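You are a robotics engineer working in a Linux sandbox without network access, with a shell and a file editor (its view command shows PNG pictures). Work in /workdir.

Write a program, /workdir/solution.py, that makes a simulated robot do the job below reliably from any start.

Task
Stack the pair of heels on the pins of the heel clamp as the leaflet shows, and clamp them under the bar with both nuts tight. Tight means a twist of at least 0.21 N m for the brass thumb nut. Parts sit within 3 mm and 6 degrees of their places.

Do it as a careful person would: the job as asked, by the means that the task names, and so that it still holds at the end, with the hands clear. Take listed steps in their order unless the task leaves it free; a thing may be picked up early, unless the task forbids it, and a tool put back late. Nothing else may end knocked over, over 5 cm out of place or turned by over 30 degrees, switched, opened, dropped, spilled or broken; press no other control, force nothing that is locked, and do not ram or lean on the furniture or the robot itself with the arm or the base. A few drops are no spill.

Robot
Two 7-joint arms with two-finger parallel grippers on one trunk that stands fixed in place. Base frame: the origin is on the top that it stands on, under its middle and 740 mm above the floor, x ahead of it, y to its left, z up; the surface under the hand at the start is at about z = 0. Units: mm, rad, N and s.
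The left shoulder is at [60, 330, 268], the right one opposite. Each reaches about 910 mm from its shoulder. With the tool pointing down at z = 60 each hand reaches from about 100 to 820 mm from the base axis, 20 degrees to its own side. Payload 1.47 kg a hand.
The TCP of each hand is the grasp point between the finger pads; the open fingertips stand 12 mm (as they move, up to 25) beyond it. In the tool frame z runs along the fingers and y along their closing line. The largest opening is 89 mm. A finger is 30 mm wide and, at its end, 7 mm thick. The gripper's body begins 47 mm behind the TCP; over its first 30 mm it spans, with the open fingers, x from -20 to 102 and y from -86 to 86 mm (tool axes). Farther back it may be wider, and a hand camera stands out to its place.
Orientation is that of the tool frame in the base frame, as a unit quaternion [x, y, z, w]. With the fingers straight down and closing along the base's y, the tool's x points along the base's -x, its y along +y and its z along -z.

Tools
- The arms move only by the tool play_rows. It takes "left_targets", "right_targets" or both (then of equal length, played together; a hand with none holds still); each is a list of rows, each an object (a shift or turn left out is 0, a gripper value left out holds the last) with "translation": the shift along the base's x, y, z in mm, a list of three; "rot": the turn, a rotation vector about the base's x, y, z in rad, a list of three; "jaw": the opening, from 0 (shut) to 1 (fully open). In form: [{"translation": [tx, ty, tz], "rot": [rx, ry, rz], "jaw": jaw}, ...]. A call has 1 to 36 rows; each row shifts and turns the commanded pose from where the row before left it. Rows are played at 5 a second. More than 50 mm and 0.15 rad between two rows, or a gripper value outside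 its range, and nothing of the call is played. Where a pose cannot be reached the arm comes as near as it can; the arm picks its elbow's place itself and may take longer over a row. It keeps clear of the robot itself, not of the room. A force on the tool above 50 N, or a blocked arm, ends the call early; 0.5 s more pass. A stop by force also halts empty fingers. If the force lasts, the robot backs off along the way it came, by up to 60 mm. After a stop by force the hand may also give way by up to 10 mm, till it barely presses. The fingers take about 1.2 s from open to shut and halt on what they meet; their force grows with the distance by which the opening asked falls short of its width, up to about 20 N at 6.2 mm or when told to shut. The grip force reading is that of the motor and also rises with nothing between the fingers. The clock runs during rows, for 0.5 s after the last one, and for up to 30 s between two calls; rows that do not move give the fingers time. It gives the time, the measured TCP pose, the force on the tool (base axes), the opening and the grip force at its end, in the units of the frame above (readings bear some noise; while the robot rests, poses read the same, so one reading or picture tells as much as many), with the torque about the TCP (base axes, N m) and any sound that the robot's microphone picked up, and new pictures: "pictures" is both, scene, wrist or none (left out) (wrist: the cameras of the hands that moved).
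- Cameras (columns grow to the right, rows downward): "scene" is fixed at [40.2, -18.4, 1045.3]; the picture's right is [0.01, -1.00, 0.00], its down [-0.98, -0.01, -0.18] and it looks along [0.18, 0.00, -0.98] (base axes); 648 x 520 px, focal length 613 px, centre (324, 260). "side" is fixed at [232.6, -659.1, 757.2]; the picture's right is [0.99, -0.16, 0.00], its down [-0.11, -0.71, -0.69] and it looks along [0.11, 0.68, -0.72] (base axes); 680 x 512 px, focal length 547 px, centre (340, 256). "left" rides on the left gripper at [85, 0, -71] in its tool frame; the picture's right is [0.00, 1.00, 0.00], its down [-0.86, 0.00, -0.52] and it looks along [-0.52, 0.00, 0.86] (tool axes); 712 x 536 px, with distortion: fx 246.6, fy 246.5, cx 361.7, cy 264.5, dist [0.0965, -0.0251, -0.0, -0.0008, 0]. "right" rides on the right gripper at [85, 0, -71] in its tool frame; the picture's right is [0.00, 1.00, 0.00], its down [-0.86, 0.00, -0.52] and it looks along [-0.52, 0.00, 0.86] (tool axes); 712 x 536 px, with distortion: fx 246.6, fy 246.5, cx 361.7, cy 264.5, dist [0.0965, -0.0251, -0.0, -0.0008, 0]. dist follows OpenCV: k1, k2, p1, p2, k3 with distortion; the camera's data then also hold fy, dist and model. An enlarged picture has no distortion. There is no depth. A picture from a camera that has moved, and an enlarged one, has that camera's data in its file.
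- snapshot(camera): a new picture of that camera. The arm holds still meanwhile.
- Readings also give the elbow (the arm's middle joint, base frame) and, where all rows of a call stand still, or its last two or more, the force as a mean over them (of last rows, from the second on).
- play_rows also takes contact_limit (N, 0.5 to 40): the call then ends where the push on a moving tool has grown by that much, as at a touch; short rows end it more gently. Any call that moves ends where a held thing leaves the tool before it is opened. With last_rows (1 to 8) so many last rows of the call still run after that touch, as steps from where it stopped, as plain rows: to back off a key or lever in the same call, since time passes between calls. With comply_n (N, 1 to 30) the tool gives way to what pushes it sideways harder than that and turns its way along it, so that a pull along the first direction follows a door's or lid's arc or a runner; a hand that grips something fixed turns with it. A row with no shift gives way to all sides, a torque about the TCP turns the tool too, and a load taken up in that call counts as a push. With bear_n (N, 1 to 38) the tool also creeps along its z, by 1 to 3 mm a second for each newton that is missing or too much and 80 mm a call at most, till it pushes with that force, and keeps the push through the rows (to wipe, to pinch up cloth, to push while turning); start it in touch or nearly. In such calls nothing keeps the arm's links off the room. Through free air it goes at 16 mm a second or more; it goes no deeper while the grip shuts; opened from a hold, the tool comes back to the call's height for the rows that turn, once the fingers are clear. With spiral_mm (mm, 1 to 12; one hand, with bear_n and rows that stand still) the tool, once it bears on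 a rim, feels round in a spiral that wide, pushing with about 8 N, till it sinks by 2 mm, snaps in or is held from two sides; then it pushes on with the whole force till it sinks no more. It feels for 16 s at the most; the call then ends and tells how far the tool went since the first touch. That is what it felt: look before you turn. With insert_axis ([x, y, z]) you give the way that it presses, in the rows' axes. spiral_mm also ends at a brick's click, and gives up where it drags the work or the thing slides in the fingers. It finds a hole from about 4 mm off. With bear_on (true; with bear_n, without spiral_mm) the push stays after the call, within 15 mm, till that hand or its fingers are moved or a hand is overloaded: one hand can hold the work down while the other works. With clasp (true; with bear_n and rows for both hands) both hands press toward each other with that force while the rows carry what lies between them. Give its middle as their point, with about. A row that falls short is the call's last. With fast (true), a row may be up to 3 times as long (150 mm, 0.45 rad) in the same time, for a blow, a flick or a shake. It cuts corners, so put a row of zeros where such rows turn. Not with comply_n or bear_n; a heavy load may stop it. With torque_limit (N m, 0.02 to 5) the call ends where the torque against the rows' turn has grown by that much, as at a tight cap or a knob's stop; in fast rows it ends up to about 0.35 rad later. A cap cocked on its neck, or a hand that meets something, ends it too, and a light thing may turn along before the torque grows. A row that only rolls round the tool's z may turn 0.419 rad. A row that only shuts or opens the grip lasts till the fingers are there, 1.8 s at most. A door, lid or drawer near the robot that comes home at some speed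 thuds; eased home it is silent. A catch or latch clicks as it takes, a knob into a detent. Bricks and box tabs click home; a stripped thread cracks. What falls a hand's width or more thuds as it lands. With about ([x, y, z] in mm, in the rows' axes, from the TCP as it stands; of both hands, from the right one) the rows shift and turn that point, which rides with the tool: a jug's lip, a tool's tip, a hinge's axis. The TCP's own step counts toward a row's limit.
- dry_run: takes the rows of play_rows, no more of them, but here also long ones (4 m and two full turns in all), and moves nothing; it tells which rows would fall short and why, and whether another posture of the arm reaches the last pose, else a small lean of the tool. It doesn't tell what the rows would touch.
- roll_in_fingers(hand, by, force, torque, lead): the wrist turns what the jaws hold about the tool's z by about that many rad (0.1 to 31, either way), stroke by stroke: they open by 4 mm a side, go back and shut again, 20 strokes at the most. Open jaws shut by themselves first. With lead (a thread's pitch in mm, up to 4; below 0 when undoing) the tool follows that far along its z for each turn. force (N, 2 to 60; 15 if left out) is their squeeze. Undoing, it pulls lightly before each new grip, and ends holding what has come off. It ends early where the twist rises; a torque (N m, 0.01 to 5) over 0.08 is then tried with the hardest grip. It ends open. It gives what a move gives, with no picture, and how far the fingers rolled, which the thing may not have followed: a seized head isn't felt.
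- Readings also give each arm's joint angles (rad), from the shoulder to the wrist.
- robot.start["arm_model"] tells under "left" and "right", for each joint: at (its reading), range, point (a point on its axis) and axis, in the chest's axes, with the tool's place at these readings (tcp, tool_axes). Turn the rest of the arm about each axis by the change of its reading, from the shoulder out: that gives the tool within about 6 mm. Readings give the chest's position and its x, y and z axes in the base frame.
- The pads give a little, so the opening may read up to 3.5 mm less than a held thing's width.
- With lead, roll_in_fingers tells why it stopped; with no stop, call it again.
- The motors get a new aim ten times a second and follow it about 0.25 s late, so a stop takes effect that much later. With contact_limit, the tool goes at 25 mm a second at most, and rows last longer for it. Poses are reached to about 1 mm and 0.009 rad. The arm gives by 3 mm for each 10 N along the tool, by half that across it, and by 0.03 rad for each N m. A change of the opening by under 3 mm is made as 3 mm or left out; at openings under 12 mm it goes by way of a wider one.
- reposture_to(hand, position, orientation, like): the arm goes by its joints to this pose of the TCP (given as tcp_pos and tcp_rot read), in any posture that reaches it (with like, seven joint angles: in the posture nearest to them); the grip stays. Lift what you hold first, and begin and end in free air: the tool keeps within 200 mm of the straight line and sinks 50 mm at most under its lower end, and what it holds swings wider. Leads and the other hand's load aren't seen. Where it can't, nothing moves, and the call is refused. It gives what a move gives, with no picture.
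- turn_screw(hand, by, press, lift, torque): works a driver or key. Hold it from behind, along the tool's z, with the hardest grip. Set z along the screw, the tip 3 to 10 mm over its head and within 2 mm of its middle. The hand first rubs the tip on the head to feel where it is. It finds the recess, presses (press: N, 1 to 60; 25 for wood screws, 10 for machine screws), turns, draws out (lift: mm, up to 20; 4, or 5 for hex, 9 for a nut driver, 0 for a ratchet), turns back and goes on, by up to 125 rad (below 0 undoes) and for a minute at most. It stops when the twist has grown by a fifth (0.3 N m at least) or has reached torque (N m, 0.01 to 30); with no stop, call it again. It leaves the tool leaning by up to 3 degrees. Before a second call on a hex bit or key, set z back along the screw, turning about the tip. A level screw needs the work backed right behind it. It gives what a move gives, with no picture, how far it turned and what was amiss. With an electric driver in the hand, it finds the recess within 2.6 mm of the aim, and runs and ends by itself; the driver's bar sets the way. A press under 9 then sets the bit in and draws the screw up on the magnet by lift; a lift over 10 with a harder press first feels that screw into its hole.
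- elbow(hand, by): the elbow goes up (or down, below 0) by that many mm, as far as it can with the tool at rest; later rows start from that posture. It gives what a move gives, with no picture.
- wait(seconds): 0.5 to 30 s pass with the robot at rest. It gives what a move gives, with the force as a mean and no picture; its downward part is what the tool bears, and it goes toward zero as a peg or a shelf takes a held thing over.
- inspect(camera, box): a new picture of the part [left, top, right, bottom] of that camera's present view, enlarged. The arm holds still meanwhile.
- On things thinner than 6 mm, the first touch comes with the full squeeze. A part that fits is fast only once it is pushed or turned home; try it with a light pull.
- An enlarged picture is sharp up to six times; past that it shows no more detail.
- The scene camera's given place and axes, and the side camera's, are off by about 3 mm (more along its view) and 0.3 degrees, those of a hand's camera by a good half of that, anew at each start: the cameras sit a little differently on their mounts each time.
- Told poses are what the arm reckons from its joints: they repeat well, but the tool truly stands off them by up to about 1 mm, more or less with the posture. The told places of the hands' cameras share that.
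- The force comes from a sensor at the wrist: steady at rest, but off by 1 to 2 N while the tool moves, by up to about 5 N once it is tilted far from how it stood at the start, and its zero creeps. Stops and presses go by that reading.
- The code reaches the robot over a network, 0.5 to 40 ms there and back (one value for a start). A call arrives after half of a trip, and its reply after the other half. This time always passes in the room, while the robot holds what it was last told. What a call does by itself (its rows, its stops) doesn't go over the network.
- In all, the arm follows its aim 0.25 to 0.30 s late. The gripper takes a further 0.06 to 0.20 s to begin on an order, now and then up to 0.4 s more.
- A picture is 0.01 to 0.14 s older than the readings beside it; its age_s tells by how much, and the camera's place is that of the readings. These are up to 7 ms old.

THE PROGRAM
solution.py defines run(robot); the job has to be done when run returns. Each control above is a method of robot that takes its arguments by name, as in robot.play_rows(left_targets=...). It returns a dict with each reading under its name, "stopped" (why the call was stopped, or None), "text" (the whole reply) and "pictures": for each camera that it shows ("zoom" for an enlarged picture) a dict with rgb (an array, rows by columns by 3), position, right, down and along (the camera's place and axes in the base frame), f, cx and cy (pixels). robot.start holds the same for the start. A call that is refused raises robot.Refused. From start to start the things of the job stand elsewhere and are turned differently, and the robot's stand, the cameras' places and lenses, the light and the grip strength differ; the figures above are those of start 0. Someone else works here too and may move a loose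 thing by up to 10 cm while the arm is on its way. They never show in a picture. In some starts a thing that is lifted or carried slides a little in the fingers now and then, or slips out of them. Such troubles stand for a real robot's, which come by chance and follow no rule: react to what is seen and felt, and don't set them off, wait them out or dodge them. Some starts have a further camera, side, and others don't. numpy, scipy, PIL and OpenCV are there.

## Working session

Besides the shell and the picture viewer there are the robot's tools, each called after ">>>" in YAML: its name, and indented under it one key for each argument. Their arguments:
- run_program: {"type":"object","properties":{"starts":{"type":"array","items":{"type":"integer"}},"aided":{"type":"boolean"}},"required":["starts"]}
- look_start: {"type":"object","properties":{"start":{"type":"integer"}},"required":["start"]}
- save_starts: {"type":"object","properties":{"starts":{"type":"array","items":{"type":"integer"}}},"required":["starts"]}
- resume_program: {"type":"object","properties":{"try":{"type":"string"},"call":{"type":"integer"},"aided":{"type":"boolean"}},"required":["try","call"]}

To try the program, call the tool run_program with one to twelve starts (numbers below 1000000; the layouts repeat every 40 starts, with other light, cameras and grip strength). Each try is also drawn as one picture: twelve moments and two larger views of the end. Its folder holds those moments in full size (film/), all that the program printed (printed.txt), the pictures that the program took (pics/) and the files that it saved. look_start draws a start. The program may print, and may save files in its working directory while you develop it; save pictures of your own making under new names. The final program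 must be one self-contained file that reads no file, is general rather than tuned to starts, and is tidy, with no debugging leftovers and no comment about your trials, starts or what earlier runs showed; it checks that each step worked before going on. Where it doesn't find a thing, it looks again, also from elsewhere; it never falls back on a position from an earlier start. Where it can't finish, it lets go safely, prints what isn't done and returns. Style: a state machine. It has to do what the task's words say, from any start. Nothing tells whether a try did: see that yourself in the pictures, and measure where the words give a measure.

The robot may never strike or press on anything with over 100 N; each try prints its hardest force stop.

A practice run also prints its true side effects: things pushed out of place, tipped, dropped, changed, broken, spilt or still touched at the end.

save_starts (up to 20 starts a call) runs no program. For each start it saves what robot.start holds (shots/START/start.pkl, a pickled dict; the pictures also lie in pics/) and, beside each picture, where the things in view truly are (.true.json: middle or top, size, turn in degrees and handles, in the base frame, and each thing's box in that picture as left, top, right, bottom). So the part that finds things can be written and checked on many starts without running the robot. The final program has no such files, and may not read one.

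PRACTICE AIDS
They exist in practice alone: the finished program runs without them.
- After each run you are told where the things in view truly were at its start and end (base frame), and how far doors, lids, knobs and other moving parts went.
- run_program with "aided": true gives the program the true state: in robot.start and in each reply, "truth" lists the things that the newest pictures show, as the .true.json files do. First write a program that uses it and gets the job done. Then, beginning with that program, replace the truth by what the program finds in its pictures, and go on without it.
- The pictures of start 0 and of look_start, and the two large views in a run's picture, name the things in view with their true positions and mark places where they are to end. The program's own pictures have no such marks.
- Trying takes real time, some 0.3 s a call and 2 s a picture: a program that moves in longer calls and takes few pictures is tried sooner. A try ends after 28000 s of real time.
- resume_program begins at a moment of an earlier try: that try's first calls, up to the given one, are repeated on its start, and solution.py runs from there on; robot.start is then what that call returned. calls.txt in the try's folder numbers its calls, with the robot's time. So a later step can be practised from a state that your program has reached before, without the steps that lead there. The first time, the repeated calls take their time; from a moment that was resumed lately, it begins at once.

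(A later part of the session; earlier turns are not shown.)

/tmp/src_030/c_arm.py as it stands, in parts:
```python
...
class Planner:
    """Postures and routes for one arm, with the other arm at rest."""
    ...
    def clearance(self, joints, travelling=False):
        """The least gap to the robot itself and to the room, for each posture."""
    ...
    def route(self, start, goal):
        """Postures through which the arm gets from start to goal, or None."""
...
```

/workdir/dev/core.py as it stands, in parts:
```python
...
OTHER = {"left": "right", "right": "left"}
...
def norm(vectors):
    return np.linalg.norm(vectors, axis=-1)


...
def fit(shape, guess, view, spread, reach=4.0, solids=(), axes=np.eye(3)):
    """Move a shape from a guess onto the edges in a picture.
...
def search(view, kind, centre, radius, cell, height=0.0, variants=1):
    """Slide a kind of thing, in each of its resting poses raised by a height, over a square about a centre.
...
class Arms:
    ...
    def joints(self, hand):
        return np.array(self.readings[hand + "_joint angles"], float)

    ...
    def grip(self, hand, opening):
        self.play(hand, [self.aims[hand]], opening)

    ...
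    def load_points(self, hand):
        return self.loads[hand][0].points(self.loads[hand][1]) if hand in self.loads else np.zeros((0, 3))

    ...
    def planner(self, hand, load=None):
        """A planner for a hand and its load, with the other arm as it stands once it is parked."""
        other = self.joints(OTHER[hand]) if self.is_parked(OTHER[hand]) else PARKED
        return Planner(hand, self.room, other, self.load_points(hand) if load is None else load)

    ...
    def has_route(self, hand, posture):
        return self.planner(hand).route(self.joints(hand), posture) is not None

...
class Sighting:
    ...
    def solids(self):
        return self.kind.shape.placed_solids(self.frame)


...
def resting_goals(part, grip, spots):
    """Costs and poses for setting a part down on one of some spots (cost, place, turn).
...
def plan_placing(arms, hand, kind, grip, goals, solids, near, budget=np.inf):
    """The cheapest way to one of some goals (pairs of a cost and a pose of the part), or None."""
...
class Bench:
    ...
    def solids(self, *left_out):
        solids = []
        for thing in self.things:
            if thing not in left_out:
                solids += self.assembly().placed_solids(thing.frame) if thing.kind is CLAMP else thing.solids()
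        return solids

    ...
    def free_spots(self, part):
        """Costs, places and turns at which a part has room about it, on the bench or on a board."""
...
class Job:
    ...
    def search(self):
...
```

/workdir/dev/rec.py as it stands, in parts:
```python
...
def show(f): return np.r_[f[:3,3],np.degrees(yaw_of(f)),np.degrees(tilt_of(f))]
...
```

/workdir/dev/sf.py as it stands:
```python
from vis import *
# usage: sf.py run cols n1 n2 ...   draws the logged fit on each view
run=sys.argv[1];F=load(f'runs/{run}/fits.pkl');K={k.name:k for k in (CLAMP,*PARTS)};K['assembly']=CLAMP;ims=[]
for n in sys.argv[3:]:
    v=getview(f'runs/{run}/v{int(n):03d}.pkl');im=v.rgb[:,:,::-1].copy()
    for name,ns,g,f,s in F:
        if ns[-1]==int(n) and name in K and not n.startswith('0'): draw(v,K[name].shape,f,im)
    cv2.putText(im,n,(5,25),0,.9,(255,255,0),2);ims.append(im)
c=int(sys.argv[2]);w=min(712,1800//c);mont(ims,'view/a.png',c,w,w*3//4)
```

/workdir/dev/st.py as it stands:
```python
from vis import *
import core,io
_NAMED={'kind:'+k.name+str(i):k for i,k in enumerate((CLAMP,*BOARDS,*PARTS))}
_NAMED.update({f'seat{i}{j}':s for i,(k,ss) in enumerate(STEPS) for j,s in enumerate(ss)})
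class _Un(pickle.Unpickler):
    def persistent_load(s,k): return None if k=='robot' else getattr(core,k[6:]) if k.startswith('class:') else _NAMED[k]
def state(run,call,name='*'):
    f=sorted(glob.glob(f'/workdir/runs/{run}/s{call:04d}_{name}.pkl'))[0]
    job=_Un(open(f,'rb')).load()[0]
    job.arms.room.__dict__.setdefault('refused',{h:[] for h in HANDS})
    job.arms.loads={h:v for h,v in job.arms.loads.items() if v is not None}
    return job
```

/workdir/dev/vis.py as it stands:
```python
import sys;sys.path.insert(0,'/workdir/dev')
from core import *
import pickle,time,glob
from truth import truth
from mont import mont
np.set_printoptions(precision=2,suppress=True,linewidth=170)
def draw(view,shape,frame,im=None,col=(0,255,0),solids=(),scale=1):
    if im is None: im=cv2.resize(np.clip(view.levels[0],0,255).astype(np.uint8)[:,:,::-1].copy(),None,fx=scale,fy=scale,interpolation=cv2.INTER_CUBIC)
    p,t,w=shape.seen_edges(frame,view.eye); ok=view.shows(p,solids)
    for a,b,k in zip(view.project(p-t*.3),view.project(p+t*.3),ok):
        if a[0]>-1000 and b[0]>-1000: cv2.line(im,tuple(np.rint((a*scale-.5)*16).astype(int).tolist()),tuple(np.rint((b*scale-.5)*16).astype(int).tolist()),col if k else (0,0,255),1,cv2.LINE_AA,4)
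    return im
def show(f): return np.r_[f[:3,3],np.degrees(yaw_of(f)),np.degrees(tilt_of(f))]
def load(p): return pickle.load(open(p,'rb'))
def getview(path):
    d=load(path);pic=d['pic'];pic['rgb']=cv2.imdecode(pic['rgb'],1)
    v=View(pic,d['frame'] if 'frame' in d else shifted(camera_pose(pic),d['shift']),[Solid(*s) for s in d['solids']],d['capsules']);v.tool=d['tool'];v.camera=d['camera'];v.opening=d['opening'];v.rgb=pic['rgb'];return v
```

```bash
cd /workdir && sed -n 1,54p src/e_things.py; cat > dev/t52.py <<'EOF'
import glob,re,sys,numpy as np
np.set_printoptions(precision=1,suppress=True)
def vec(s): return np.array(s.replace(',',' ').split(),float)
for f in sorted(sum([glob.glob(f'/workdir/runs/{r}_start*/log.txt') for r in sys.argv[1:]],[])):
    L=open(f).read().split('\n== ')
    for i,b in enumerate(L):
        if b.startswith('insert') and 'rubber' in b.split('\n')[0]:
            al=L[i-1];fit=re.findall(r'fit rubber tip v\[\d+\] \[(.*?)\]',al)[-1];fit=vec(fit)
            cl=[vec(x) for x in re.findall(r'fit assembly v\[\d+\] \[(.*?)\]',al)];cl=[c for c in cl if c[2]<5]
            yaw=np.radians(fit[3]);R=np.array([[np.cos(yaw),np.sin(yaw)],[-np.sin(yaw),np.cos(yaw)]])
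            mv=[l for l in b.split('\n') if l.strip().startswith('c')]
            p0=vec(re.search(r'-> \[(.*?)\]',[l for l in al.split('\n') if '->' in l][-1]).group(1))
            o=re.search(r' o([\d.]+) g',mv[0]).group(1);hand=mv[0].split()[3]
            # aim of the first peck, in terms of tool position
            held=fit[:2]-p0[:2];c=cl[-1];cy=np.radians(c[3]);seats=[c[:2]+s*44*np.array([np.cos(cy),np.sin(cy)]) for s in (1,-1)]
            seat=min(seats,key=lambda s:np.linalg.norm(s-fit[:2]))
            out=[]
            for l in mv:
                if "'contact_limit': 9.0" in l:
                    p=vec(re.search(r'-> \[(.*?)\]',l).group(1));F=vec(re.search(r'F\[(.*?)\]',l).group(1))
                    out.append(f"{R@(p[:2]+held-seat)}z{p[2]-p0[2]+fit[2]-c[2]:.1f}")
            ho='HO' if any(x.startswith('hand_over') for x in L[max(0,i-4):i]) else ''
            print(f.split('/')[-2][4:],hand,'o',o,ho,'dclamp',np.r_[R@(cl[-1][:2]-cl[0][:2]),cl[-1][2]],' '.join(out))
EOF
python3 dev/t52.py 030 032
```

```text
# --------------------------------------------------------------------------- the things

LAYER = 8.0
PLATE_TOP, PIN_TOP, POST_TOP, STUD_TOP = 14.0, 41.8, 46.0, 65.0
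THREAD_TOP, PITCH = 64.0, 1.25      # a nut that is set on a stud's coned end comes to rest on the thread
STATION_X, PIN_X, STUD_X = 44.0, 11.0, 105.0
BAR_HEIGHT, BAR_WIDTH = 10.0, 24.0
NUT_HEIGHT, HUB_HEIGHT, WHEEL_RADIUS, HUB_RADIUS = 17.0, 6.0, 15.0, 8.0
HEEL_BREAST = -24.0


def heel_outline(half_width):
    """A heel from above, about the point between its holes: the round back toward +y."""
    angles = np.linspace(0, np.pi, 25)
    back = np.column_stack([half_width * np.cos(angles), (half_width + 2) * np.sin(angles)])
    corner = np.array([(0, 2), (0.6, 0.6), (2, 0)]) + (0.88 - half_width, HEEL_BREAST)
    return np.vstack([back, corner, corner[::-1] * (-1, 1)])


def lift_shape(half_width):
    shape = Shape().prism(heel_outline(half_width), 0, LAYER)
    for side in (1, -1):
        shape.marking(circle(3.0, (side * PIN_X, 0), 12), LAYER)
    return shape


def tip_shape():
    return Shape().prism(heel_outline(22.0), 0, LAYER - 0.7)


def bar_shape():
    end = np.array([(118, -11.85), (119.85, -10), (119.85, 10), (118, 11.85)])
    shape = Shape(5.0).prism(np.vstack([end, -end]), 0, BAR_HEIGHT)
    for side in (1, -1):
        shape.marking(circle(4.9, (side * STUD_X, 0), 16), BAR_HEIGHT)
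    return shape


def nut_shape():
    star = circle(1.0) * np.tile([WHEEL_RADIUS, 13.85], 12)[:, None]
    shape = Shape().prism(star, HUB_HEIGHT, NUT_HEIGHT, (1.0, 0.5, 1.0), core=circle(14.0))
    shape.prism(circle(HUB_RADIUS), 0, HUB_HEIGHT, (0.6, 1.2, 0.3))
    for height, facing in ((NUT_HEIGHT, UP), (0, -UP)):
        shape.marking(circle(4.4, count=16), height, facing, 2.0)
    return shape


def clamp_shape():
    shape = Shape(5.0).prism(rectangle(-124.7, 124.7, -44.7, 44.7), 1, PLATE_TOP - 1, (0.2, 0.2, 0.4))
    for side in (1, -1):
        shape.marking(heel_outline(31.0) + (side * STATION_X, 0), PLATE_TOP)
        shape.prism(circle(9.0, (side * STUD_X, 0)), PLATE_TOP, POST_TOP, (0.0, 0.5, 1.0))
start204 r o 42.0  dclamp [-0.4 -0.   0.5] [-0.6 -0.3]z41.5 [ 0.7 -0.3]z39.5
start204 r o 42.0  dclamp [ 0.4  0.2 -0.5] [ 0.3 -0.2]z38.6
start206 l o 41.9  dclamp [-0.2  0.2 -0.1] [-0.1 -0.9]z38.1
start206 l o 45.9  dclamp [ 0.2 -0.4 -0.3] [-0.3 -0.3]z38.3
start207 l o 46.0  dclamp [-0.1  0.3 -0.7] [-0.6 -0.4]z40.4 [ 0.  -0.9]z41.4 [0.4 0.1]z38.2
start207 l o 46.0  dclamp [-0.5 -0.  -0.5] [-0.6 -0.1]z38.0
start208 r o 46.1  dclamp [-0.2 -0.1 -0.1] [-0.5 -0.1]z38.5
start208 l o 46.1  dclamp [-0.3  0.5  0.1] [-0.3  0.3]z40.4 [-0.2  0.3]z40.8 [ 0.1 -0.6]z38.2
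start211 r o 46.0  dclamp [ 0.2 -0.3 -0. ] [0.6 0. ]z38.2
start211 r o 42.0  dclamp [0.3 0.1 0.1] [ 0.  -0.1]z38.0
start214 r o 46.0  dclamp [-0.  -0.1  0.5] [-0.3  0.1]z38.1
start214 l o 46.0  dclamp [0.4 0.  0.8] [1.7 1.7]z41.4 [-0.5  0.1]z37.4
start215 r o 42.2  dclamp [-0.2  0.1 -0.4] [0.2 0.1]z40.0 [-1.5  0.5]z41.9 [ 0.6 -0.4]z37.8
start215 r o 45.9  dclamp [-0.3 -0.4 -0.3] [-0.7  0.1]z37.8
start219 r o 46.1  dclamp [0.  0.9 0.6] [0.2 0.3]z38.2
start219 r o 42.0  dclamp [0.3 0.  0.5] [-0.   0.3]z38.0
start223 r o 45.9  dclamp [-0.3 -0.4 -0.6] [-0.1 -0.4]z38.9
start223 r o 45.9  dclamp [ 0.8 -0.2 -0.1] [ 0.3 -0. ]z38.0
start225 l o 46.0  dclamp [-0.3  0.4 -0.6] [ 0.  -0.2]z38.9
start225 r o 46.0  dclamp [ 0.3 -0.  -0.2] [0.2 0.3]z38.2
start231 l o 46.1  dclamp [ 0.2  0.2 -0.2] [ 0.2 -0.3]z38.2
start231 l o 46.1  dclamp [ 0.1  0.3 -0.3] [ 0.3 -0.6]z38.1
start238 r o 46.1  dclamp [ 0.1 -0.1 -0.5] [0.7 0. ]z38.9
start238 r o 46.1  dclamp [-0.1  0.3  0. ] [-0.4 -0.2]z37.8
start243 l o 46.0  dclamp [-0.1 -0.2  0.3] [-0.3 -0.4]z38.0
start243 r o 42.1 HO dclamp [-0.1 -0.3 -0. ] [0.3 0.1]z38.3
start252 r o 46.1  dclamp [ 0.   0.5 -0.2] [-0.4 -0.5]z38.3
start252 l o 42.4 HO dclamp [-0.   0.1  0.1] [-0.9  0.6]z40.6 [-0.6 -0.3]z40.5 [0.  0.1]z38.0
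start258 l o 46.0  dclamp [-0.3  0.  -0.1] [0.3 0.1]z38.4
start258 r o 42.0 HO dclamp [-0.7 -0.2  0.8] [-0.1  0.4]z37.8
start260 l o 46.1  dclamp [-0.2 -0.  -0.3] [0.1 0.2]z38.1
start260 r o 41.9 HO dclamp [-0.5 -0.  -0.3] [0.2 0.3]z38.6
start261 l o 42.0 HO dclamp [ 0.5  0.6 -0. ] [-0.3  0.1]z40.8 [ 1.5 -1. ]z42.5 [-0.2  0.3]z38.6
start261 l o 46.0  dclamp [-0.3 -0.1  0. ] [-0.8  0.5]z38.2
start264 r o 42.0  dclamp [-0.2 -0.7  1.2] [0.3 0.2]z40.9 [-1.9  0.4]z41.7 [ 1.5 -1.1]z41.4 [0.2 1.1]z39.8 [ 0.2 -0.6]z41.5 [0.3 1.5]z37.5
start266 r o 46.1  dclamp [ 0.3  0.2 -0.5] [-0.1 -0.1]z37.7
start266 l o 41.9 HO dclamp [ 0.1  0.4 -0.1] [ 0.  -0.4]z38.2
start267 l o 42.0 HO dclamp [-0.1  0.1 -0.2] [ 0.6 -0.1]z38.7
start267 r o 46.1  dclamp [ 0.1  0.2 -0.6] [ 0.8 -0.3]z38.7
start268 l o 41.9 HO dclamp [ 0.   1.2 -0.7] [-0.4 -0.7]z39.1
start268 l o 46.1  dclamp [0.  0.1 0.2] [ 0.  -0.6]z37.8
start269 r o 42.0 HO dclamp [-0.5 -0.2  0.6] [-0.2 -0. ]z40.9 [-1.8 -0.5]z42.2 [ 0.8 -0.4]z40.5 [0.2 0.6]z38.0
start269 r o 46.0  dclamp [0.5 0.1 0.3] [-0.5 -0.6]z38.2
start270 r o 42.1 HO dclamp [0.  0.  0.3] [-1.6  0.7]z41.8 [-0.   0.6]z40.6 [-0.6 -0.5]z41.0 [ 0.1 -0.1]z38.0
start270 r o 46.0  dclamp [-0.4  0.4  0.2] [-0.9  0.1]z38.4
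start272 r o 42.0 HO dclamp [ 0.2 -0.5 -0.3] [ 0.2 -0. ]z40.8 [-0.3  0.7]z41.4 [ 0.1 -1. ]z42.7 [0.3 0.4]z38.5
start272 r o 42.0  dclamp [-0.1  0.5  0.3] [0.1 0.1]z37.7
```

```bash
cd /workdir && for s in 243 267 269; do echo "--- $s"; grep -n -B12 "Impasse" runs/032_start$s/log.txt | grep "==\|fit thumb\|fit rubber" | cut -c1-200; done; echo; grep -n "==\|Setback\|fit medium\|fit narrow\|fit rubber\|fit thumb\|refused" runs/032_start268/log.txt | awk -F: '$1>150' | grep -B4 -A1 "Setback" | cut -c1-190
```

```text
--- 243
108-== carry c79 t152.3 cpu57 thumb nut 
--- 267
125-== carry c85 t159.1 cpu55 thumb nut 
--- 269
66-== carry c49 t90.4 cpu45 rubber tip 

219:== examine c160 t291.1 cpu108 medium lift left grip0.0 cost0.6
222:   fit medium lift v[66] [291.4  106.52   8.17 -98.04   0.19] sup0.89 seen1.00 moved[ 1.12 -0.32 -0.09] 0.8
224:   fit medium lift v[67] [291.97 106.09   8.02 -98.21   0.29] sup0.90 seen1.00 moved[ 0.58 -0.43 -0.16] 0.2
225:== grasp c165 t297.6 cpu110 medium lift 
230:!! Setback the fingers did not get hold of the medium lift
231:== recover c169 t306.6 cpu110 medium lift 
233:== choose c170 t308.5 cpu110 medium lift 
234:== examine c170 t308.5 cpu111 medium lift right grip0.0 cost1.2
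240:   fit medium lift v[68] [291.72 105.81   7.87 -99.38   0.82] sup0.04 seen1.00 moved[-0.25 -0.28 -0.15] 1.3
241:!! Setback the medium lift is not where it was
242:== recover c176 t319.0 cpu112 medium lift 
--
274:== choose c200 t351.3 cpu116 medium lift 
275:== choose c200 t351.3 cpu116 medium lift 
276:== examine c200 t351.3 cpu117 medium lift left grip0.0 cost1.2
282:   fit medium lift v[78] [380.67  11.68   5.05 -98.44   2.52] sup0.16 seen1.00 moved[ 2.38 -2.15 -3.02] 4.4
283:!! Setback the medium lift is not where it was
284:== recover c206 t361.2 cpu119 medium lift 
--
316:== choose c230 t394.4 cpu125 medium lift 
317:== choose c230 t394.4 cpu125 medium lift 
318:== examine c230 t394.4 cpu125 narrow lift left grip0.0 cost0.8
321:   fit narrow lift v[88] [204.47 104.55   7.28 -91.17  10.74] sup0.29 seen1.00 moved[ 2.05 -2.   -0.79] 13.5
322:!! Setback the narrow lift is not where it was
323:== recover c233 t399.8 cpu126 narrow lift 
--
355:== choose c257 t430.7 cpu132 narrow lift 
356:== choose c257 t430.7 cpu132 narrow lift 
357:== examine c257 t430.7 cpu132 narrow lift left grip0.0 cost0.7
360:   fit narrow lift v[98] [291.64  12.39   5.94 -92.02   8.05] sup0.17 seen1.00 moved[ 1.18 -1.15 -2.28] 9.6
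361:!! Setback the narrow lift is not where it was
362:== recover c260 t435.6 cpu133 narrow lift 
--
408:== carry c294 t482.6 cpu141 rubber tip 
411:== hand_over c296 t486.9 cpu141 rubber tip 
415:   fit rubber tip v[110] [ 291.      2.87  215.38 -126.48   89.98] sup0.91 seen0.77 moved[ 0.59 -1.52  0.5 ] 0.3
424:== carry c305 t501.6 cpu142 rubber tip 
429:!! Setback the right arm was stopped on its way (stopped (right hand): the held thing left the tool; the commanded pose is now the measured one)
430:== recover c309 t509.2 cpu143 rubber tip 
--
455:   fit rubber tip v[135] [450.76  70.35  22.98 148.14   9.97] sup0.89 seen1.00 moved[ 0.6   1.25 -3.05] 1.2
456:== choose c345 t557.5 cpu166 rubber tip 
457:== examine c345 t557.5 cpu171 rubber tip right grip3.0 cost4.4
461:   fit rubber tip v[136] [ 451.88   70.46   30.08 -109.27  169.03] sup0.14 seen1.00 moved[-0.14  0.03 -0.08] 4.1
462:!! Setback the rubber tip is not where it was
463:== recover c349 t572.0 cpu172 rubber tip 
--
491:   refused reposture_to was refused: it found no way there; nothing moved
492:   refused reposture_to was refused: it found no way there; nothing moved
494:   refused reposture_to was refused: it found no way there; nothing moved
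496:   refused reposture_to was refused: it found no way there; nothing moved
497:!! Setback reposture_to was refused: it found no way there; nothing moved
498:== recover c370 t612.3 cpu181 rubber tip 
--
661:   fit thumb nut v[166] [ 299.46 -305.13   18.08 -157.2   179.88] sup0.80 seen1.00 moved[-0.01  0.   -0.03] 0.0
663:   fit thumb nut v[167] [ 299.19 -304.98   17.73  134.5   179.86] sup0.77 seen1.00 moved[-0.27  0.16 -0.34] 0.3
664:   fit thumb nut v[167] [ 299.19 -304.98   17.73  133.42  179.86] sup0.77 seen1.00 moved[ 0.  0. -0.] 0.0
665:== grasp c469 t754.4 cpu202 thumb nut 
671:!! Setback the right hand did not get where it should (stopped in row 4 (right hand): the held thing left the tool; the commanded pose is now the measured one)
672:== recover c474 t764.1 cpu202 thumb nut 
--
864:   fit thumb nut v[197] [ 186.79 -225.87   68.58   12.46    0.25] sup0.91 seen1.00 moved[0.12 0.1  0.03] 0.5
868:   fit thumb nut v[198] [ 187.55 -227.11   68.91   12.9     0.44] sup0.91 seen1.00 moved[-0.    0.01  0.03] 0.1
872:   fit thumb nut v[199] [ 187.81 -225.65   68.38   12.5     0.73] sup0.90 seen1.00 moved[-0.04 -0.04  0.07] 0.5
876:   fit thumb nut v[200] [ 187.04 -226.23   67.98   11.92    1.38] sup0.90 seen1.00 moved[0.31 0.52 0.  ] 1.8
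877:!! Setback the thumb nut did not go down to its seat
878:== recover c635 t1083.0 cpu242 thumb nut 
```

```bash
cd /workdir && sed -n 219,241p runs/032_start268/log.txt | cut -c1-230; echo ...; sed -n 424,500p runs/032_start268/log.txt | grep -v "fit assembly" | cut -c1-210; python3 dev/sf.py 032_start268 3 067 068 078 0135 0136 0137 >/dev/null 2>&1
```

```text
== examine c160 t291.1 cpu108 medium lift left grip0.0 cost0.6
   c161 t294.3 repo l   -> [294.3, 106.3, 131.7] F[0.3, 0.2, -0.3] T[-0.04, 0.03, 0.02] o62.1 g0.1 
   c162 t295.4 play l n1 d[0. 0. 0.] r[0. 0. 0.] jaw66  -> [294.3, 106.2, 131.7] F[0.3, 0.3, -0.2] T[-0.06, 0.02, 0.02] o66.9 g0.0 
   fit medium lift v[66] [291.4  106.52   8.17 -98.04   0.19] sup0.89 seen1.00 moved[ 1.12 -0.32 -0.09] 0.8
   c164 t297.6 play l n3 d[ -0.85  -0.19 -61.8 ] r[ 0.2 -0.4 -0.5]  -> [292.9, 105.6, 70.1] F[0.6, 0.1, -0.2] T[-0.03, 0.06, 0.01] o66.9 g0.0 
   fit medium lift v[67] [291.97 106.09   8.02 -98.21   0.29] sup0.90 seen1.00 moved[ 0.58 -0.43 -0.16] 0.2
== grasp c165 t297.6 cpu110 medium lift 
   c166 t300.2 play l n1 d[ 0.48 -0.42 -4.15] r[-0.  -0.1 -0.2]  -> [292.9, 105.5, 65.9] F[0.3, 0.2, -0.3] T[-0.04, 0.02, 0.01] o66.9 g0.1 
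   c167 t303.1 play l n12 d[  0.16   0.05 -34.  ] r[-0.  0.  0.] {'contact_limit': 5.0} -> [293.1, 106.0, 32.2] F[0.2, 0.4, -0.4] T[-0.08, 0.02, 0.01] o66.9 g0.1 
   c168 t304.8 play l n1 d[0. 0. 0.] r[0. 0. 0.] jaw0  -> [292.6, 106.1, 32.3] F[0.2, -0.2, 0.0] T[0.0, 0.04, 0.01] o0.0 g21.5 
   c169 t306.6 play l n1 d[0. 0. 0.] r[0. 0. 0.] jaw66  -> [292.9, 106.9, 32.8] F[0.0, 0.2, -0.1] T[-0.04, -0.03, 0.01] o65.9 g0.0 
!! Setback the fingers did not get hold of the medium lift
== recover c169 t306.6 cpu110 medium lift 
   c170 t308.5 play l n7 d[ 0.    0.   80.87] r[0. 0. 0.]  -> [292.7, 106.8, 113.6] F[0.1, 0.0, -0.1] T[-0.01, 0.01, 0.0] o65.9 g0.1 
== choose c170 t308.5 cpu110 medium lift 
== examine c170 t308.5 cpu111 medium lift right grip0.0 cost1.2
   c171 t311.5 repo l   -> [333.9, 227.1, 285.6] F[0.3, 0.0, -0.4] T[0.01, 0.05, 0.03] o65.9 g0.1 
   c172 t313.0 repo l   -> [367.7, 345.8, 474.4] F[0.5, 0.0, -0.2] T[-0.01, 0.05, 0.01] o65.9 g0.2 
   c173 t314.6 repo r   -> [403.0, -112.4, 449.5] F[0.3, 0.2, -0.6] T[-0.04, 0.04, 0.0] o62.7 g0.1 
   c174 t317.8 repo r   -> [293.0, 105.6, 131.5] F[-0.1, 0.2, -0.3] T[-0.02, -0.02, -0.02] o62.7 g0.0 
   c175 t319.0 play r n1 d[0. 0. 0.] r[0. 0. 0.] jaw66  -> [293.4, 105.5, 131.6] F[-0.1, 0.1, -0.3] T[-0.02, -0.02, -0.02] o66.9 g0.0 
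   fit medium lift v[68] [291.72 105.81   7.87 -99.38   0.82] sup0.04 seen1.00 moved[-0.25 -0.28 -0.15] 1.3
!! Setback the medium lift is not where it was
...
== carry c305 t501.6 cpu142 rubber tip 
   c306 t503.9 repo l   -> [241.0, 91.6, 348.5] F[0.3, -0.4, 0.1] T[0.02, -0.01, -0.04] o61.4 g0.0 
   c307 t505.6 repo l   -> [367.9, 345.3, 474.5] F[0.2, 0.1, 0.0] T[-0.03, 0.0, 0.01] o61.4 g0.1 
   c308 t507.2 repo r   -> [361.4, -52.5, 198.7] F[-1.0, 0.4, 0.3] T[-0.08, -0.08, -0.13] o41.9 g26.4 
   c309 t509.2 repo r   -> [322.4, -161.9, 124.8] F[-0.1, 0.1, -0.6] T[-0.02, 0.0, -0.01] o5.1 g1.2 stopped (right hand): the held thing left the tool; the commanded pose is now the measured one
!! Setback the right arm was stopped on its way (stopped (right hand): the held thing left the tool; the commanded pose is now the measured one)
== recover c309 t509.2 cpu143 rubber tip 
   c310 t511.1 play r n1 d[0. 0. 0.] r[0. 0. 0.] jaw89  -> [322.4, -161.4, 124.3] F[0.3, 0.0, -0.9] T[0.0, 0.09, 0.0] o89.0 g0.0 
== search c310 t511.1 cpu143 rubber tip 
   c311 t514.0 repo r   -> [322.2, -161.9, 229.9] F[0.0, 0.0, -0.5] T[-0.01, -0.01, 0.0] o89.0 g0.1 
   c313 t516.7 repo r   -> [322.5, -161.7, 229.5] F[0.1, -0.2, -0.2] T[0.01, 0.01, -0.01] o89.0 g0.0 
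   fit rubber tip v[113] [ 205.15 -231.84   28.51   16.66    7.62] sup0.38 seen0.72 moved[1.03 0.64 1.52] 2.9
   fit rubber tip v[114] [ 374.66 -151.16   48.65  103.67    6.27] sup0.40 seen1.00 moved[0.31 0.89 1.43] 1.6
   c317 t524.0 repo r   -> [322.3, -161.7, 229.8] F[-0.1, 0.0, -0.3] T[-0.01, -0.03, -0.01] o89.0 g0.1 
   fit rubber tip v[116] [ 209.76 -243.72   33.36   12.24    2.48] sup0.43 seen0.85 moved[1.96 0.51 3.81] 1.4
   fit rubber tip v[117] [ 454.48 -276.74   28.35 -179.99   21.07] sup0.63 seen0.44 moved[-3.03 -0.08  1.24] 24.2
   fit rubber tip v[118] [ 376.17 -178.43   48.96 -168.77    4.7 ] sup0.36 seen0.94 moved[-0.38  0.42  0.3 ] 3.1
   fit rubber tip v[119] [ 292.85 -225.29   28.83   12.75    5.17] sup0.36 seen0.90 moved[ 0.91  0.05 -1.83] 7.3
   c323 t530.5 repo r   -> [259.7, -34.2, 300.3] F[0.0, 0.2, -0.3] T[-0.03, 0.02, -0.02] o89.0 g0.1 
   fit rubber tip v[121] [ 207.38 -228.17   33.2    15.29    9.86] sup0.41 seen0.73 moved[3.72 2.64 4.39] 8.2
   fit rubber tip v[122] [ 384.78 -177.18   55.01   15.15    7.48] sup0.38 seen1.00 moved[0.13 2.03 3.91] 3.2
   fit rubber tip v[123] [ 285.67 -175.09   27.1  -168.4     2.93] sup0.26 seen1.00 moved[ 2.05 -1.79 -0.46] 5.1
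   c328 t537.3 repo r   -> [260.1, -335.5, 299.9] F[0.5, 0.4, -0.3] T[-0.07, 0.07, -0.01] o89.0 g0.1 
   fit rubber tip v[125] [ 214.95 -252.51   54.57    9.9    10.95] sup0.35 seen1.00 moved[ 1.84 -0.29  3.81] 10.6
   fit rubber tip v[126] [ 382.26 -220.63   62.11   11.35    4.89] sup0.39 seen1.00 moved[-0.18 -5.49  8.85] 14.0
   c332 t543.4 repo r   -> [260.2, -635.0, 299.9] F[0.1, 0.2, -0.4] T[-0.06, 0.02, -0.01] o89.0 g0.0 
   c334 t547.7 repo r   -> [452.9, -347.1, 275.3] F[0.2, 0.3, -0.1] T[-0.05, 0.04, 0.0] o89.0 g0.0 
   c335 t550.2 repo r   -> [253.5, 10.3, 238.3] F[0.8, -0.1, -0.6] T[-0.01, 0.13, -0.03] o89.0 g0.0 
   c336 t553.7 repo r   -> [260.2, 214.1, 300.3] F[0.3, -0.1, -0.3] T[0.0, 0.04, 0.0] o89.0 g0.0 
   c338 t557.5 repo r   -> [367.7, -344.9, 474.3] F[0.8, -0.1, -1.0] T[0.01, 0.18, -0.01] o89.0 g0.2 
   fit rubber tip v[132] [ 487.2  -188.13   50.87  172.89   10.5 ] sup0.64 seen0.35 moved[0.44 1.04 0.65] 3.9
   fit rubber tip v[135] [450.76  70.35  22.98 148.14   9.97] sup0.89 seen1.00 moved[ 0.6   1.25 -3.05] 1.2
== choose c345 t557.5 cpu166 rubber tip 
== examine c345 t557.5 cpu171 rubber tip right grip3.0 cost4.4
   c346 t567.7 repo r   -> [368.7, -27.3, 383.8] F[0.5, 0.2, -0.5] T[-0.04, 0.09, -0.02] o89.0 g0.0 
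   c347 t570.6 repo r   -> [441.8, 90.4, 148.1] F[0.2, -0.1, 0.0] T[0.0, 0.02, -0.01] o89.0 g0.1 
   c348 t572.0 play r n1 d[0. 0. 0.] r[0. 0. 0.] jaw62  -> [441.7, 90.4, 148.1] F[0.3, -0.1, 0.0] T[0.0, 0.03, -0.02] o61.4 g0.0 
   fit rubber tip v[136] [ 451.88   70.46   30.08 -109.27  169.03] sup0.14 seen1.00 moved[-0.14  0.03 -0.08] 4.1
!! Setback the rubber tip is not where it was
== recover c349 t572.0 cpu172 rubber tip 
== search c349 t572.0 cpu172 rubber tip 
   c350 t576.5 repo r   -> [451.6, 70.5, 230.0] F[-0.1, -0.4, 0.1] T[0.05, -0.02, -0.01] o61.4 g0.1 
   fit rubber tip v[138] [444.52  70.66   6.23 147.9   10.25] sup0.86 seen0.94 moved[-0.25 -0.43 -0.78] 3.3
== choose c352 t576.5 cpu174 rubber tip 
== examine c352 t576.5 cpu177 rubber tip right grip3.0 cost5.1
   c353 t584.8 repo r   -> [436.9, 87.2, 131.6] F[0.1, -0.2, -0.1] T[0.01, 0.01, -0.01] o61.4 g0.1 
   c354 t585.5 play r n1 d[0. 0. 0.] r[0. 0. 0.] jaw62  -> [436.9, 87.3, 131.7] F[0.2, 0.0, -0.1] T[-0.01, 0.03, -0.01] o61.4 g0.0 
   fit rubber tip v[139] [ 445.78   71.41   13.34 -150.61  170.1 ] sup0.84 seen1.00 moved[-0.04  0.87 -0.07] 1.0
   c356 t587.6 play r n3 d[  6.6   -8.58 -61.11] r[-1.  -0.4  0.6]  -> [443.2, 78.7, 70.7] F[0.0, -0.1, -0.1] T[0.0, -0.01, -0.01] o61.4 g0.1 
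   fit rubber tip v[140] [ 446.11   71.25   13.49 -150.89  170.16] sup0.88 seen1.00 moved[ 0.33 -0.16  0.15] 0.1
== grasp c357 t587.6 cpu179 rubber tip 
   c358 t589.2 play r n1 d[ 0.78 -0.89 -3.76] r[ 0.  -0.1  0. ]  -> [444.2, 77.4, 67.0] F[0.1, -0.1, 0.4] T[0.02, 0.02, 0.0] o61.4 g0.0 
   c359 t592.1 play r n12 d[  4.34  -5.97 -33.19] r[-0. -0.  0.] {'contact_limit': 5.0} -> [448.5, 72.0, 32.9] F[-0.1, -0.1, -0.2] T[0.0, -0.02, -0.01] o61.4 g0.0 
   c360 t593.9 play r n1 d[0. 0. 0.] r[0. 0. 0.] jaw0  -> [448.9, 71.7, 33.4] F[0.3, -0.1, 0.1] T[0.0, 0.03, -0.01] o46.1 g26.0 
   c361 t594.8 play r n1 d[ 0.  0. 10.] r[0. 0. 0.]  -> [448.5, 72.0, 43.6] F[0.0, 0.0, -0.2] T[-0.01, -0.01, -0.02] o46.1 g26.6 
   c362 t596.9 play r n8 d[-11.11  15.31  85.02] r[0. 0. 0.]  -> [437.4, 87.1, 128.5] F[0.0, 0.4, -0.3] T[-0.06, -0.01, -0.02] o46.1 g26.5 
== carry c362 t596.9 cpu179 rubber tip 
   c363 t599.5 repo r   -> [353.4, 144.6, 327.0] F[0.0, 0.7, -0.7] T[-0.03, 0.05, 0.01] o46.1 g26.1 
   c364 t601.5 repo r   -> [290.4, -21.6, 215.6] F[-1.2, 1.3, 0.9] T[-0.15, 0.01, -0.2] o46.1 g26.2 
== hand_over c364 t601.5 cpu179 rubber tip 
   fit rubber tip v[141] [293.37  -1.82 220.24 114.36  73.03] sup0.92 seen0.79 moved[-0.35  0.44 -0.19] 0.9
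   c366 t604.9 repo l   -> [334.4, 70.2, 434.7] F[0.1, 0.0, -0.1] T[-0.01, -0.02, 0.0] o61.4 g0.1 
   c367 t607.4 repo l   -> [427.4, -255.8, 510.3] F[0.5, 0.2, -0.4] T[-0.08, -0.03, -0.06] o61.4 g0.0 
   c368 t610.4 repo l   -> [480.0, -87.8, 411.4] F[0.0, -0.1, -0.5] T[-0.08, -0.06, 0.04] o61.4 g0.1 
   refused reposture_to was refused: it found no way there; nothing moved
   refused reposture_to was refused: it found no way there; nothing moved
   c369 t611.4 repo l   -> [424.0, -97.8, 308.9] F[-0.1, 0.6, -0.3] T[-0.08, -0.05, 0.02] o61.4 g0.0 
   refused reposture_to was refused: it found no way there; nothing moved
   c370 t612.3 repo l   -> [396.9, -90.7, 266.1] F[0.3, 0.0, -0.4] T[-0.07, -0.02, -0.03] o61.4 g0.2 
   refused reposture_to was refused: it found no way there; nothing moved
!! Setback reposture_to was refused: it found no way there; nothing moved
== recover c370 t612.3 cpu181 rubber tip 
== carry c370 t612.3 cpu181 rubber tip 
   c371 t615.2 repo l   -> [489.8, 53.6, 160.6] F[0.2, 0.3, -0.4] T[-0.1, -0.04, -0.02] o61.4 g0.0 
```

View /workdir/view/a.png

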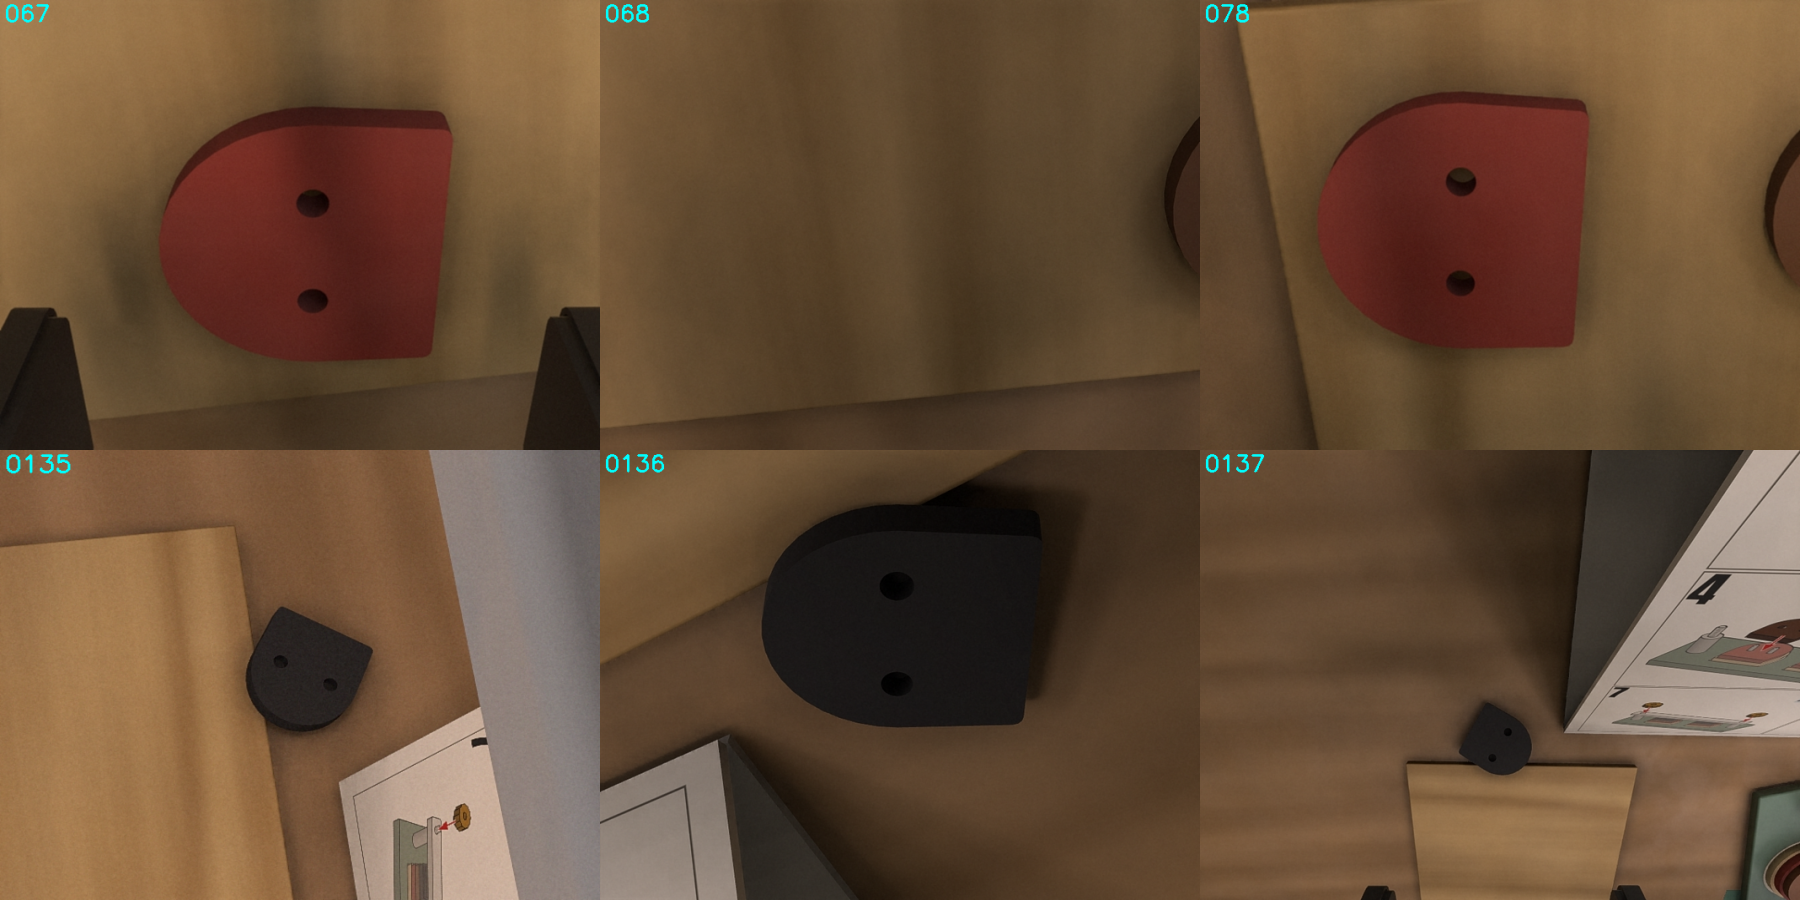

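```bash
cd /workdir && cat > dev/t53.py <<'EOF'
from st import *
for run,c in (('032_start243',79),('032_start267',85),('032_start269',49)):
    J=state(run,c,'carry');A=J.arms;B=J.bench;h=J.hand;part=J.part
    spots=B.free_spots(part);goals=resting_goals(part,J.grip,spots)
    print(run,h,part.kind.name,'from_below',J.grip.from_below,show(part.frame),'spots',sorted(set(tuple(s[1].round()) for s in spots)))
    pl=plan_placing(A,h,part.kind,J.grip,goals,B.solids(),A.joints(h))
    print(' placing',pl and (show(pl.goal),pl.cost),pl and A.has_route(h,pl.run.first))
    if pl:
        p=Planner(h,A.room,A.joints(OTHER[h]),A.load_points(h));print(' route with the other as it is',p.route(A.joints(h),pl.run.first) is not None, 'gap now parked-other',A.planner(h).clearance(A.joints(h)[None]),'goal',A.planner(h).clearance(pl.run.first[None]),A.joints(h),pl.run.first)
EOF
cd dev && python3 t53.py | sed 's/np.float64//g'; sed -n 150,298p ../src/c_arm.py
```

```text
032_start243 left thumb nut from_below True [289.42  13.46 214.91 -74.9   89.73] spots [((280.0), (-475.0), (8.0)), ((380.0), (-395.0), (0.0)), ((380.0), (-375.0), (0.0)), ((380.0), (-315.0), (0.0)), ((380.0), (-295.0), (0.0))]
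 placing None None
032_start267 left thumb nut from_below True [289.44  12.74 214.59 -69.07  89.13] spots [((260.0), (-485.0), (8.0)), ((360.0), (-285.0), (0.0)), ((380.0), (-365.0), (0.0)), ((380.0), (-285.0), (0.0))]
 placing None None
032_start269 left rubber tip from_below True [290.47   4.53 215.08  53.37  89.75] spots [((260.0), (-490.0), (8.0)), ((300.0), (-370.0), (0.0)), ((320.0), (-530.0), (8.0)), ((340.0), (-550.0), (8.0)), ((380.0), (-390.0), (0.0))]
 placing None None
    def take_in(self, points, margin):
        """Widen the room to the left, to places that are known to be free."""
        self.high[1] = max(self.high[1], points[:, 1].max() + margin)


@dataclass
class Run:
    """A way of running through some poses: its cost and its first and last postures."""
    cost: float
    first: np.ndarray
    last: np.ndarray


def crowding(gaps):
    return np.maximum(30 - gaps, 0) / 15 + 99 * (gaps < LEAST_GAP)


class Planner:
    """Postures and routes for one arm, with the other arm at rest."""

    def __init__(self, hand, room, other_joints, load=np.zeros((0, 3))):
        """load: points of what the hand holds, in the tool frame."""
        self.hand, self.room = hand, room
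        ends = arm_capsules(OTHER[hand], other_joints)
        self.fixed = (np.vstack([ends[0], TRUNK_A]), np.vstack([ends[1], TRUNK_B]),
                      np.r_[CAPSULE_R + np.where(CAPSULE_LINK < 2, 0, 20), TRUNK_R + 3])
        self.load = load

    def clearance(self, joints, travelling=False):
        """The least gap to the robot itself and to the room, for each posture."""
        a, b = arm_capsules(self.hand, joints)
        i, j = SELF_PAIRS
        gaps = [(segment_distance(a[:, i], b[:, i], a[:, j], b[:, j]) - CAPSULE_R[i] - CAPSULE_R[j]).min(1)]
        moving = CAPSULE_LINK > 1
        a_moving, b_moving, radii = a[:, moving], b[:, moving], CAPSULE_R[moving]
        to_fixed = segment_distance(a_moving[:, :, None], b_moving[:, :, None], *self.fixed[:2])
        gaps.append((to_fixed - radii[:, None] - self.fixed[2]).min((1, 2)))
        body = slice(None, None if travelling else -1)
        points = np.concatenate([a_moving[:, body], b_moving[:, body], (a_moving + b_moving)[:, body] / 2], 1)
        radii = np.tile(radii[body], 3)
        inside = np.minimum(points - self.room.low, self.room.high - points).min(2)
        gaps.append((inside - radii).min(1) + 8)
        gaps += [(solid.gap(points) - radii).min(1) for solid in self.room.solids]
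        gaps += [100 * np.abs(joints - posture).max(1) for posture in self.room.refused[self.hand]]
        origins, axes = link_frames(joints)
        carried = np.vstack([TIP_POINTS, self.load])
        carried = ((carried * MIRROR[self.hand]) @ np.swapaxes(axes[:, 7], 1, 2) + origins[:, 7:]) * MIRROR[self.hand]
        if travelling:
            gaps.append(carried[..., 2].min(1) - TRAVEL_HEIGHT + 8)
            gaps += [solid.gap(carried).min(1) for solid in self.room.solids]
        if len(self.load):
            own, load = CAPSULE_LINK < 4, carried[:, len(TIP_POINTS):, None]
            gaps.append((segment_distance(load, load, a[:, None, own], b[:, None, own]) - CAPSULE_R[own]).min((1, 2)))
            gaps.append((segment_distance(load, load, *self.fixed[:2]) - self.fixed[2]).min((1, 2)))
        return np.min(gaps, 0)

    def runs(self, poses, near=None):
        """The best ways of running through poses, each a small step from the one before.

        Gives their costs, their postures at each pose, and their least gaps up to each pose."""
        joints = postures(self.hand, poses[0])
        costs = awkwardness(joints)
        if near is not None:
            costs = costs + 0.15 * np.abs(joints - near).max(1) + 0.02 * np.abs(joints - near).sum(1)
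        order = np.argsort(costs)
        kept = order[np.sort(np.unique(np.round(joints[order] / 0.3), axis=0, return_index=True)[1])][:60]
        if not len(kept):
            return costs, np.zeros((0, len(poses), 7)), np.zeros((0, len(poses)))
        gaps = self.clearance(joints[kept])
        best = np.argsort(costs[kept] + crowding(gaps))[:10]
        ways, gaps = [joints[kept][best]], [gaps[best]]
        for step in poses[1:]:
            joints, reached = follow(self.hand, ways[-1], step) if gaps[-1].max() >= LEAST_GAP else (ways[-1], False)
            ways.append(joints)
            fine = reached & in_range(joints)
            gaps.append(np.where(fine, np.minimum(gaps[-1], self.clearance(joints) if fine.any() else 0), 0))
        return costs[kept][best], np.stack(ways, 1), np.stack(gaps, 1)

    def run(self, poses, near=None):
        """The best way through poses in straight lines, or None where there is none."""
        steps = poses[:1] + [step for one, two in zip(poses, poses[1:]) for step in between(one, two, 35, 0.25)]
        costs, ways, gaps = self.runs(steps, near)
        if not (gaps[:, -1] >= LEAST_GAP).any():
            return None
        costs = costs + crowding(gaps[:, -1])
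        return Run(costs.min(), ways[costs.argmin(), 0], ways[costs.argmin(), -1])

    def is_free(self, start, end, least):
        """Whether the straight way in joint space is clear; least(posture) gives the gap needed."""
        joints = np.linspace(start, end, int(np.abs(end - start).max() / 0.05) + 2)
        return bool((self.clearance(joints, travelling=True) >= least(joints)).all())

    def route(self, start, goal):
        """Postures through which the arm gets from start to goal, or None."""
        ends = np.array([start, goal])
        end_gaps = self.clearance(ends, travelling=True)
        if end_gaps[1] < 0:
            return None

        def least(joints):
            away = np.abs(joints[:, None] - ends).max(2)
            return np.minimum((np.minimum(end_gaps, 9) - 2 + 25 * np.maximum(away - 0.25, 0)).min(1), 18)

        if self.is_free(start, goal, least):
            return [goal]
        random = np.random.default_rng(0)
        trees = [[(start, None)], [(goal, None)]]
        for attempt in range(500):
            spread = np.array([0.5, 0.3, 0.3, 0.4, 0.5, 0.4, 1.0]) * (0.3 + attempt / 200)
            via = start + (goal - start) * random.uniform(0, 1, 7) ** random.choice([0.3, 1, 3])
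            via = np.clip(via + spread * random.normal(size=7), JOINT_LOW, JOINT_HIGH)
            if self.clearance(via[None], travelling=True)[0] < 22:
                continue
            nearest = [min(tree, key=lambda node: norm(node[0] - via)) for tree in trees]
            joined = [self.is_free(node[0], via, least) for node in nearest]
            if all(joined):
                way = ancestors(nearest[0])[::-1] + [via] + ancestors(nearest[1])
                return self.tightened(way, least)[1:]
            for tree, node, free in zip(trees, nearest, joined):
                if free:
                    tree.append((via, node))
        return None

    def tightened(self, way, least):
        """A route with needless postures dropped and the others drawn toward their neighbours."""
        k = 1
        while k < len(way) - 1:
            if self.is_free(way[k - 1], way[k + 1], least):
                del way[k]
                continue
            for joint, share in itertools.product(range(7), (1.0, 0.5)):
                via = way[k].copy()
                via[joint] += share * ((way[k - 1][joint] + way[k + 1][joint]) / 2 - via[joint])
                if self.is_free(way[k - 1], via, least) and self.is_free(via, way[k + 1], least):
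                    way[k] = via
            k += 1
        return way

    def legs(self, start, end):
        """A straight way in joint space, cut so that the tool runs fairly straight on each leg."""
        path = link_frames(np.linspace(start, end, 15))[0][:, 7]
        bulge = segment_distance(path, path, path[0], path[-1]).max()
        if bulge < 110 and path[:, 2].min() > min(path[0, 2], path[-1, 2]) - 25:
            return [end]
        return self.legs(start, (start + end) / 2) + self.legs((start + end) / 2, end)


def ancestors(node):
    return [] if node is None else [node[0]] + ancestors(node[1])
```

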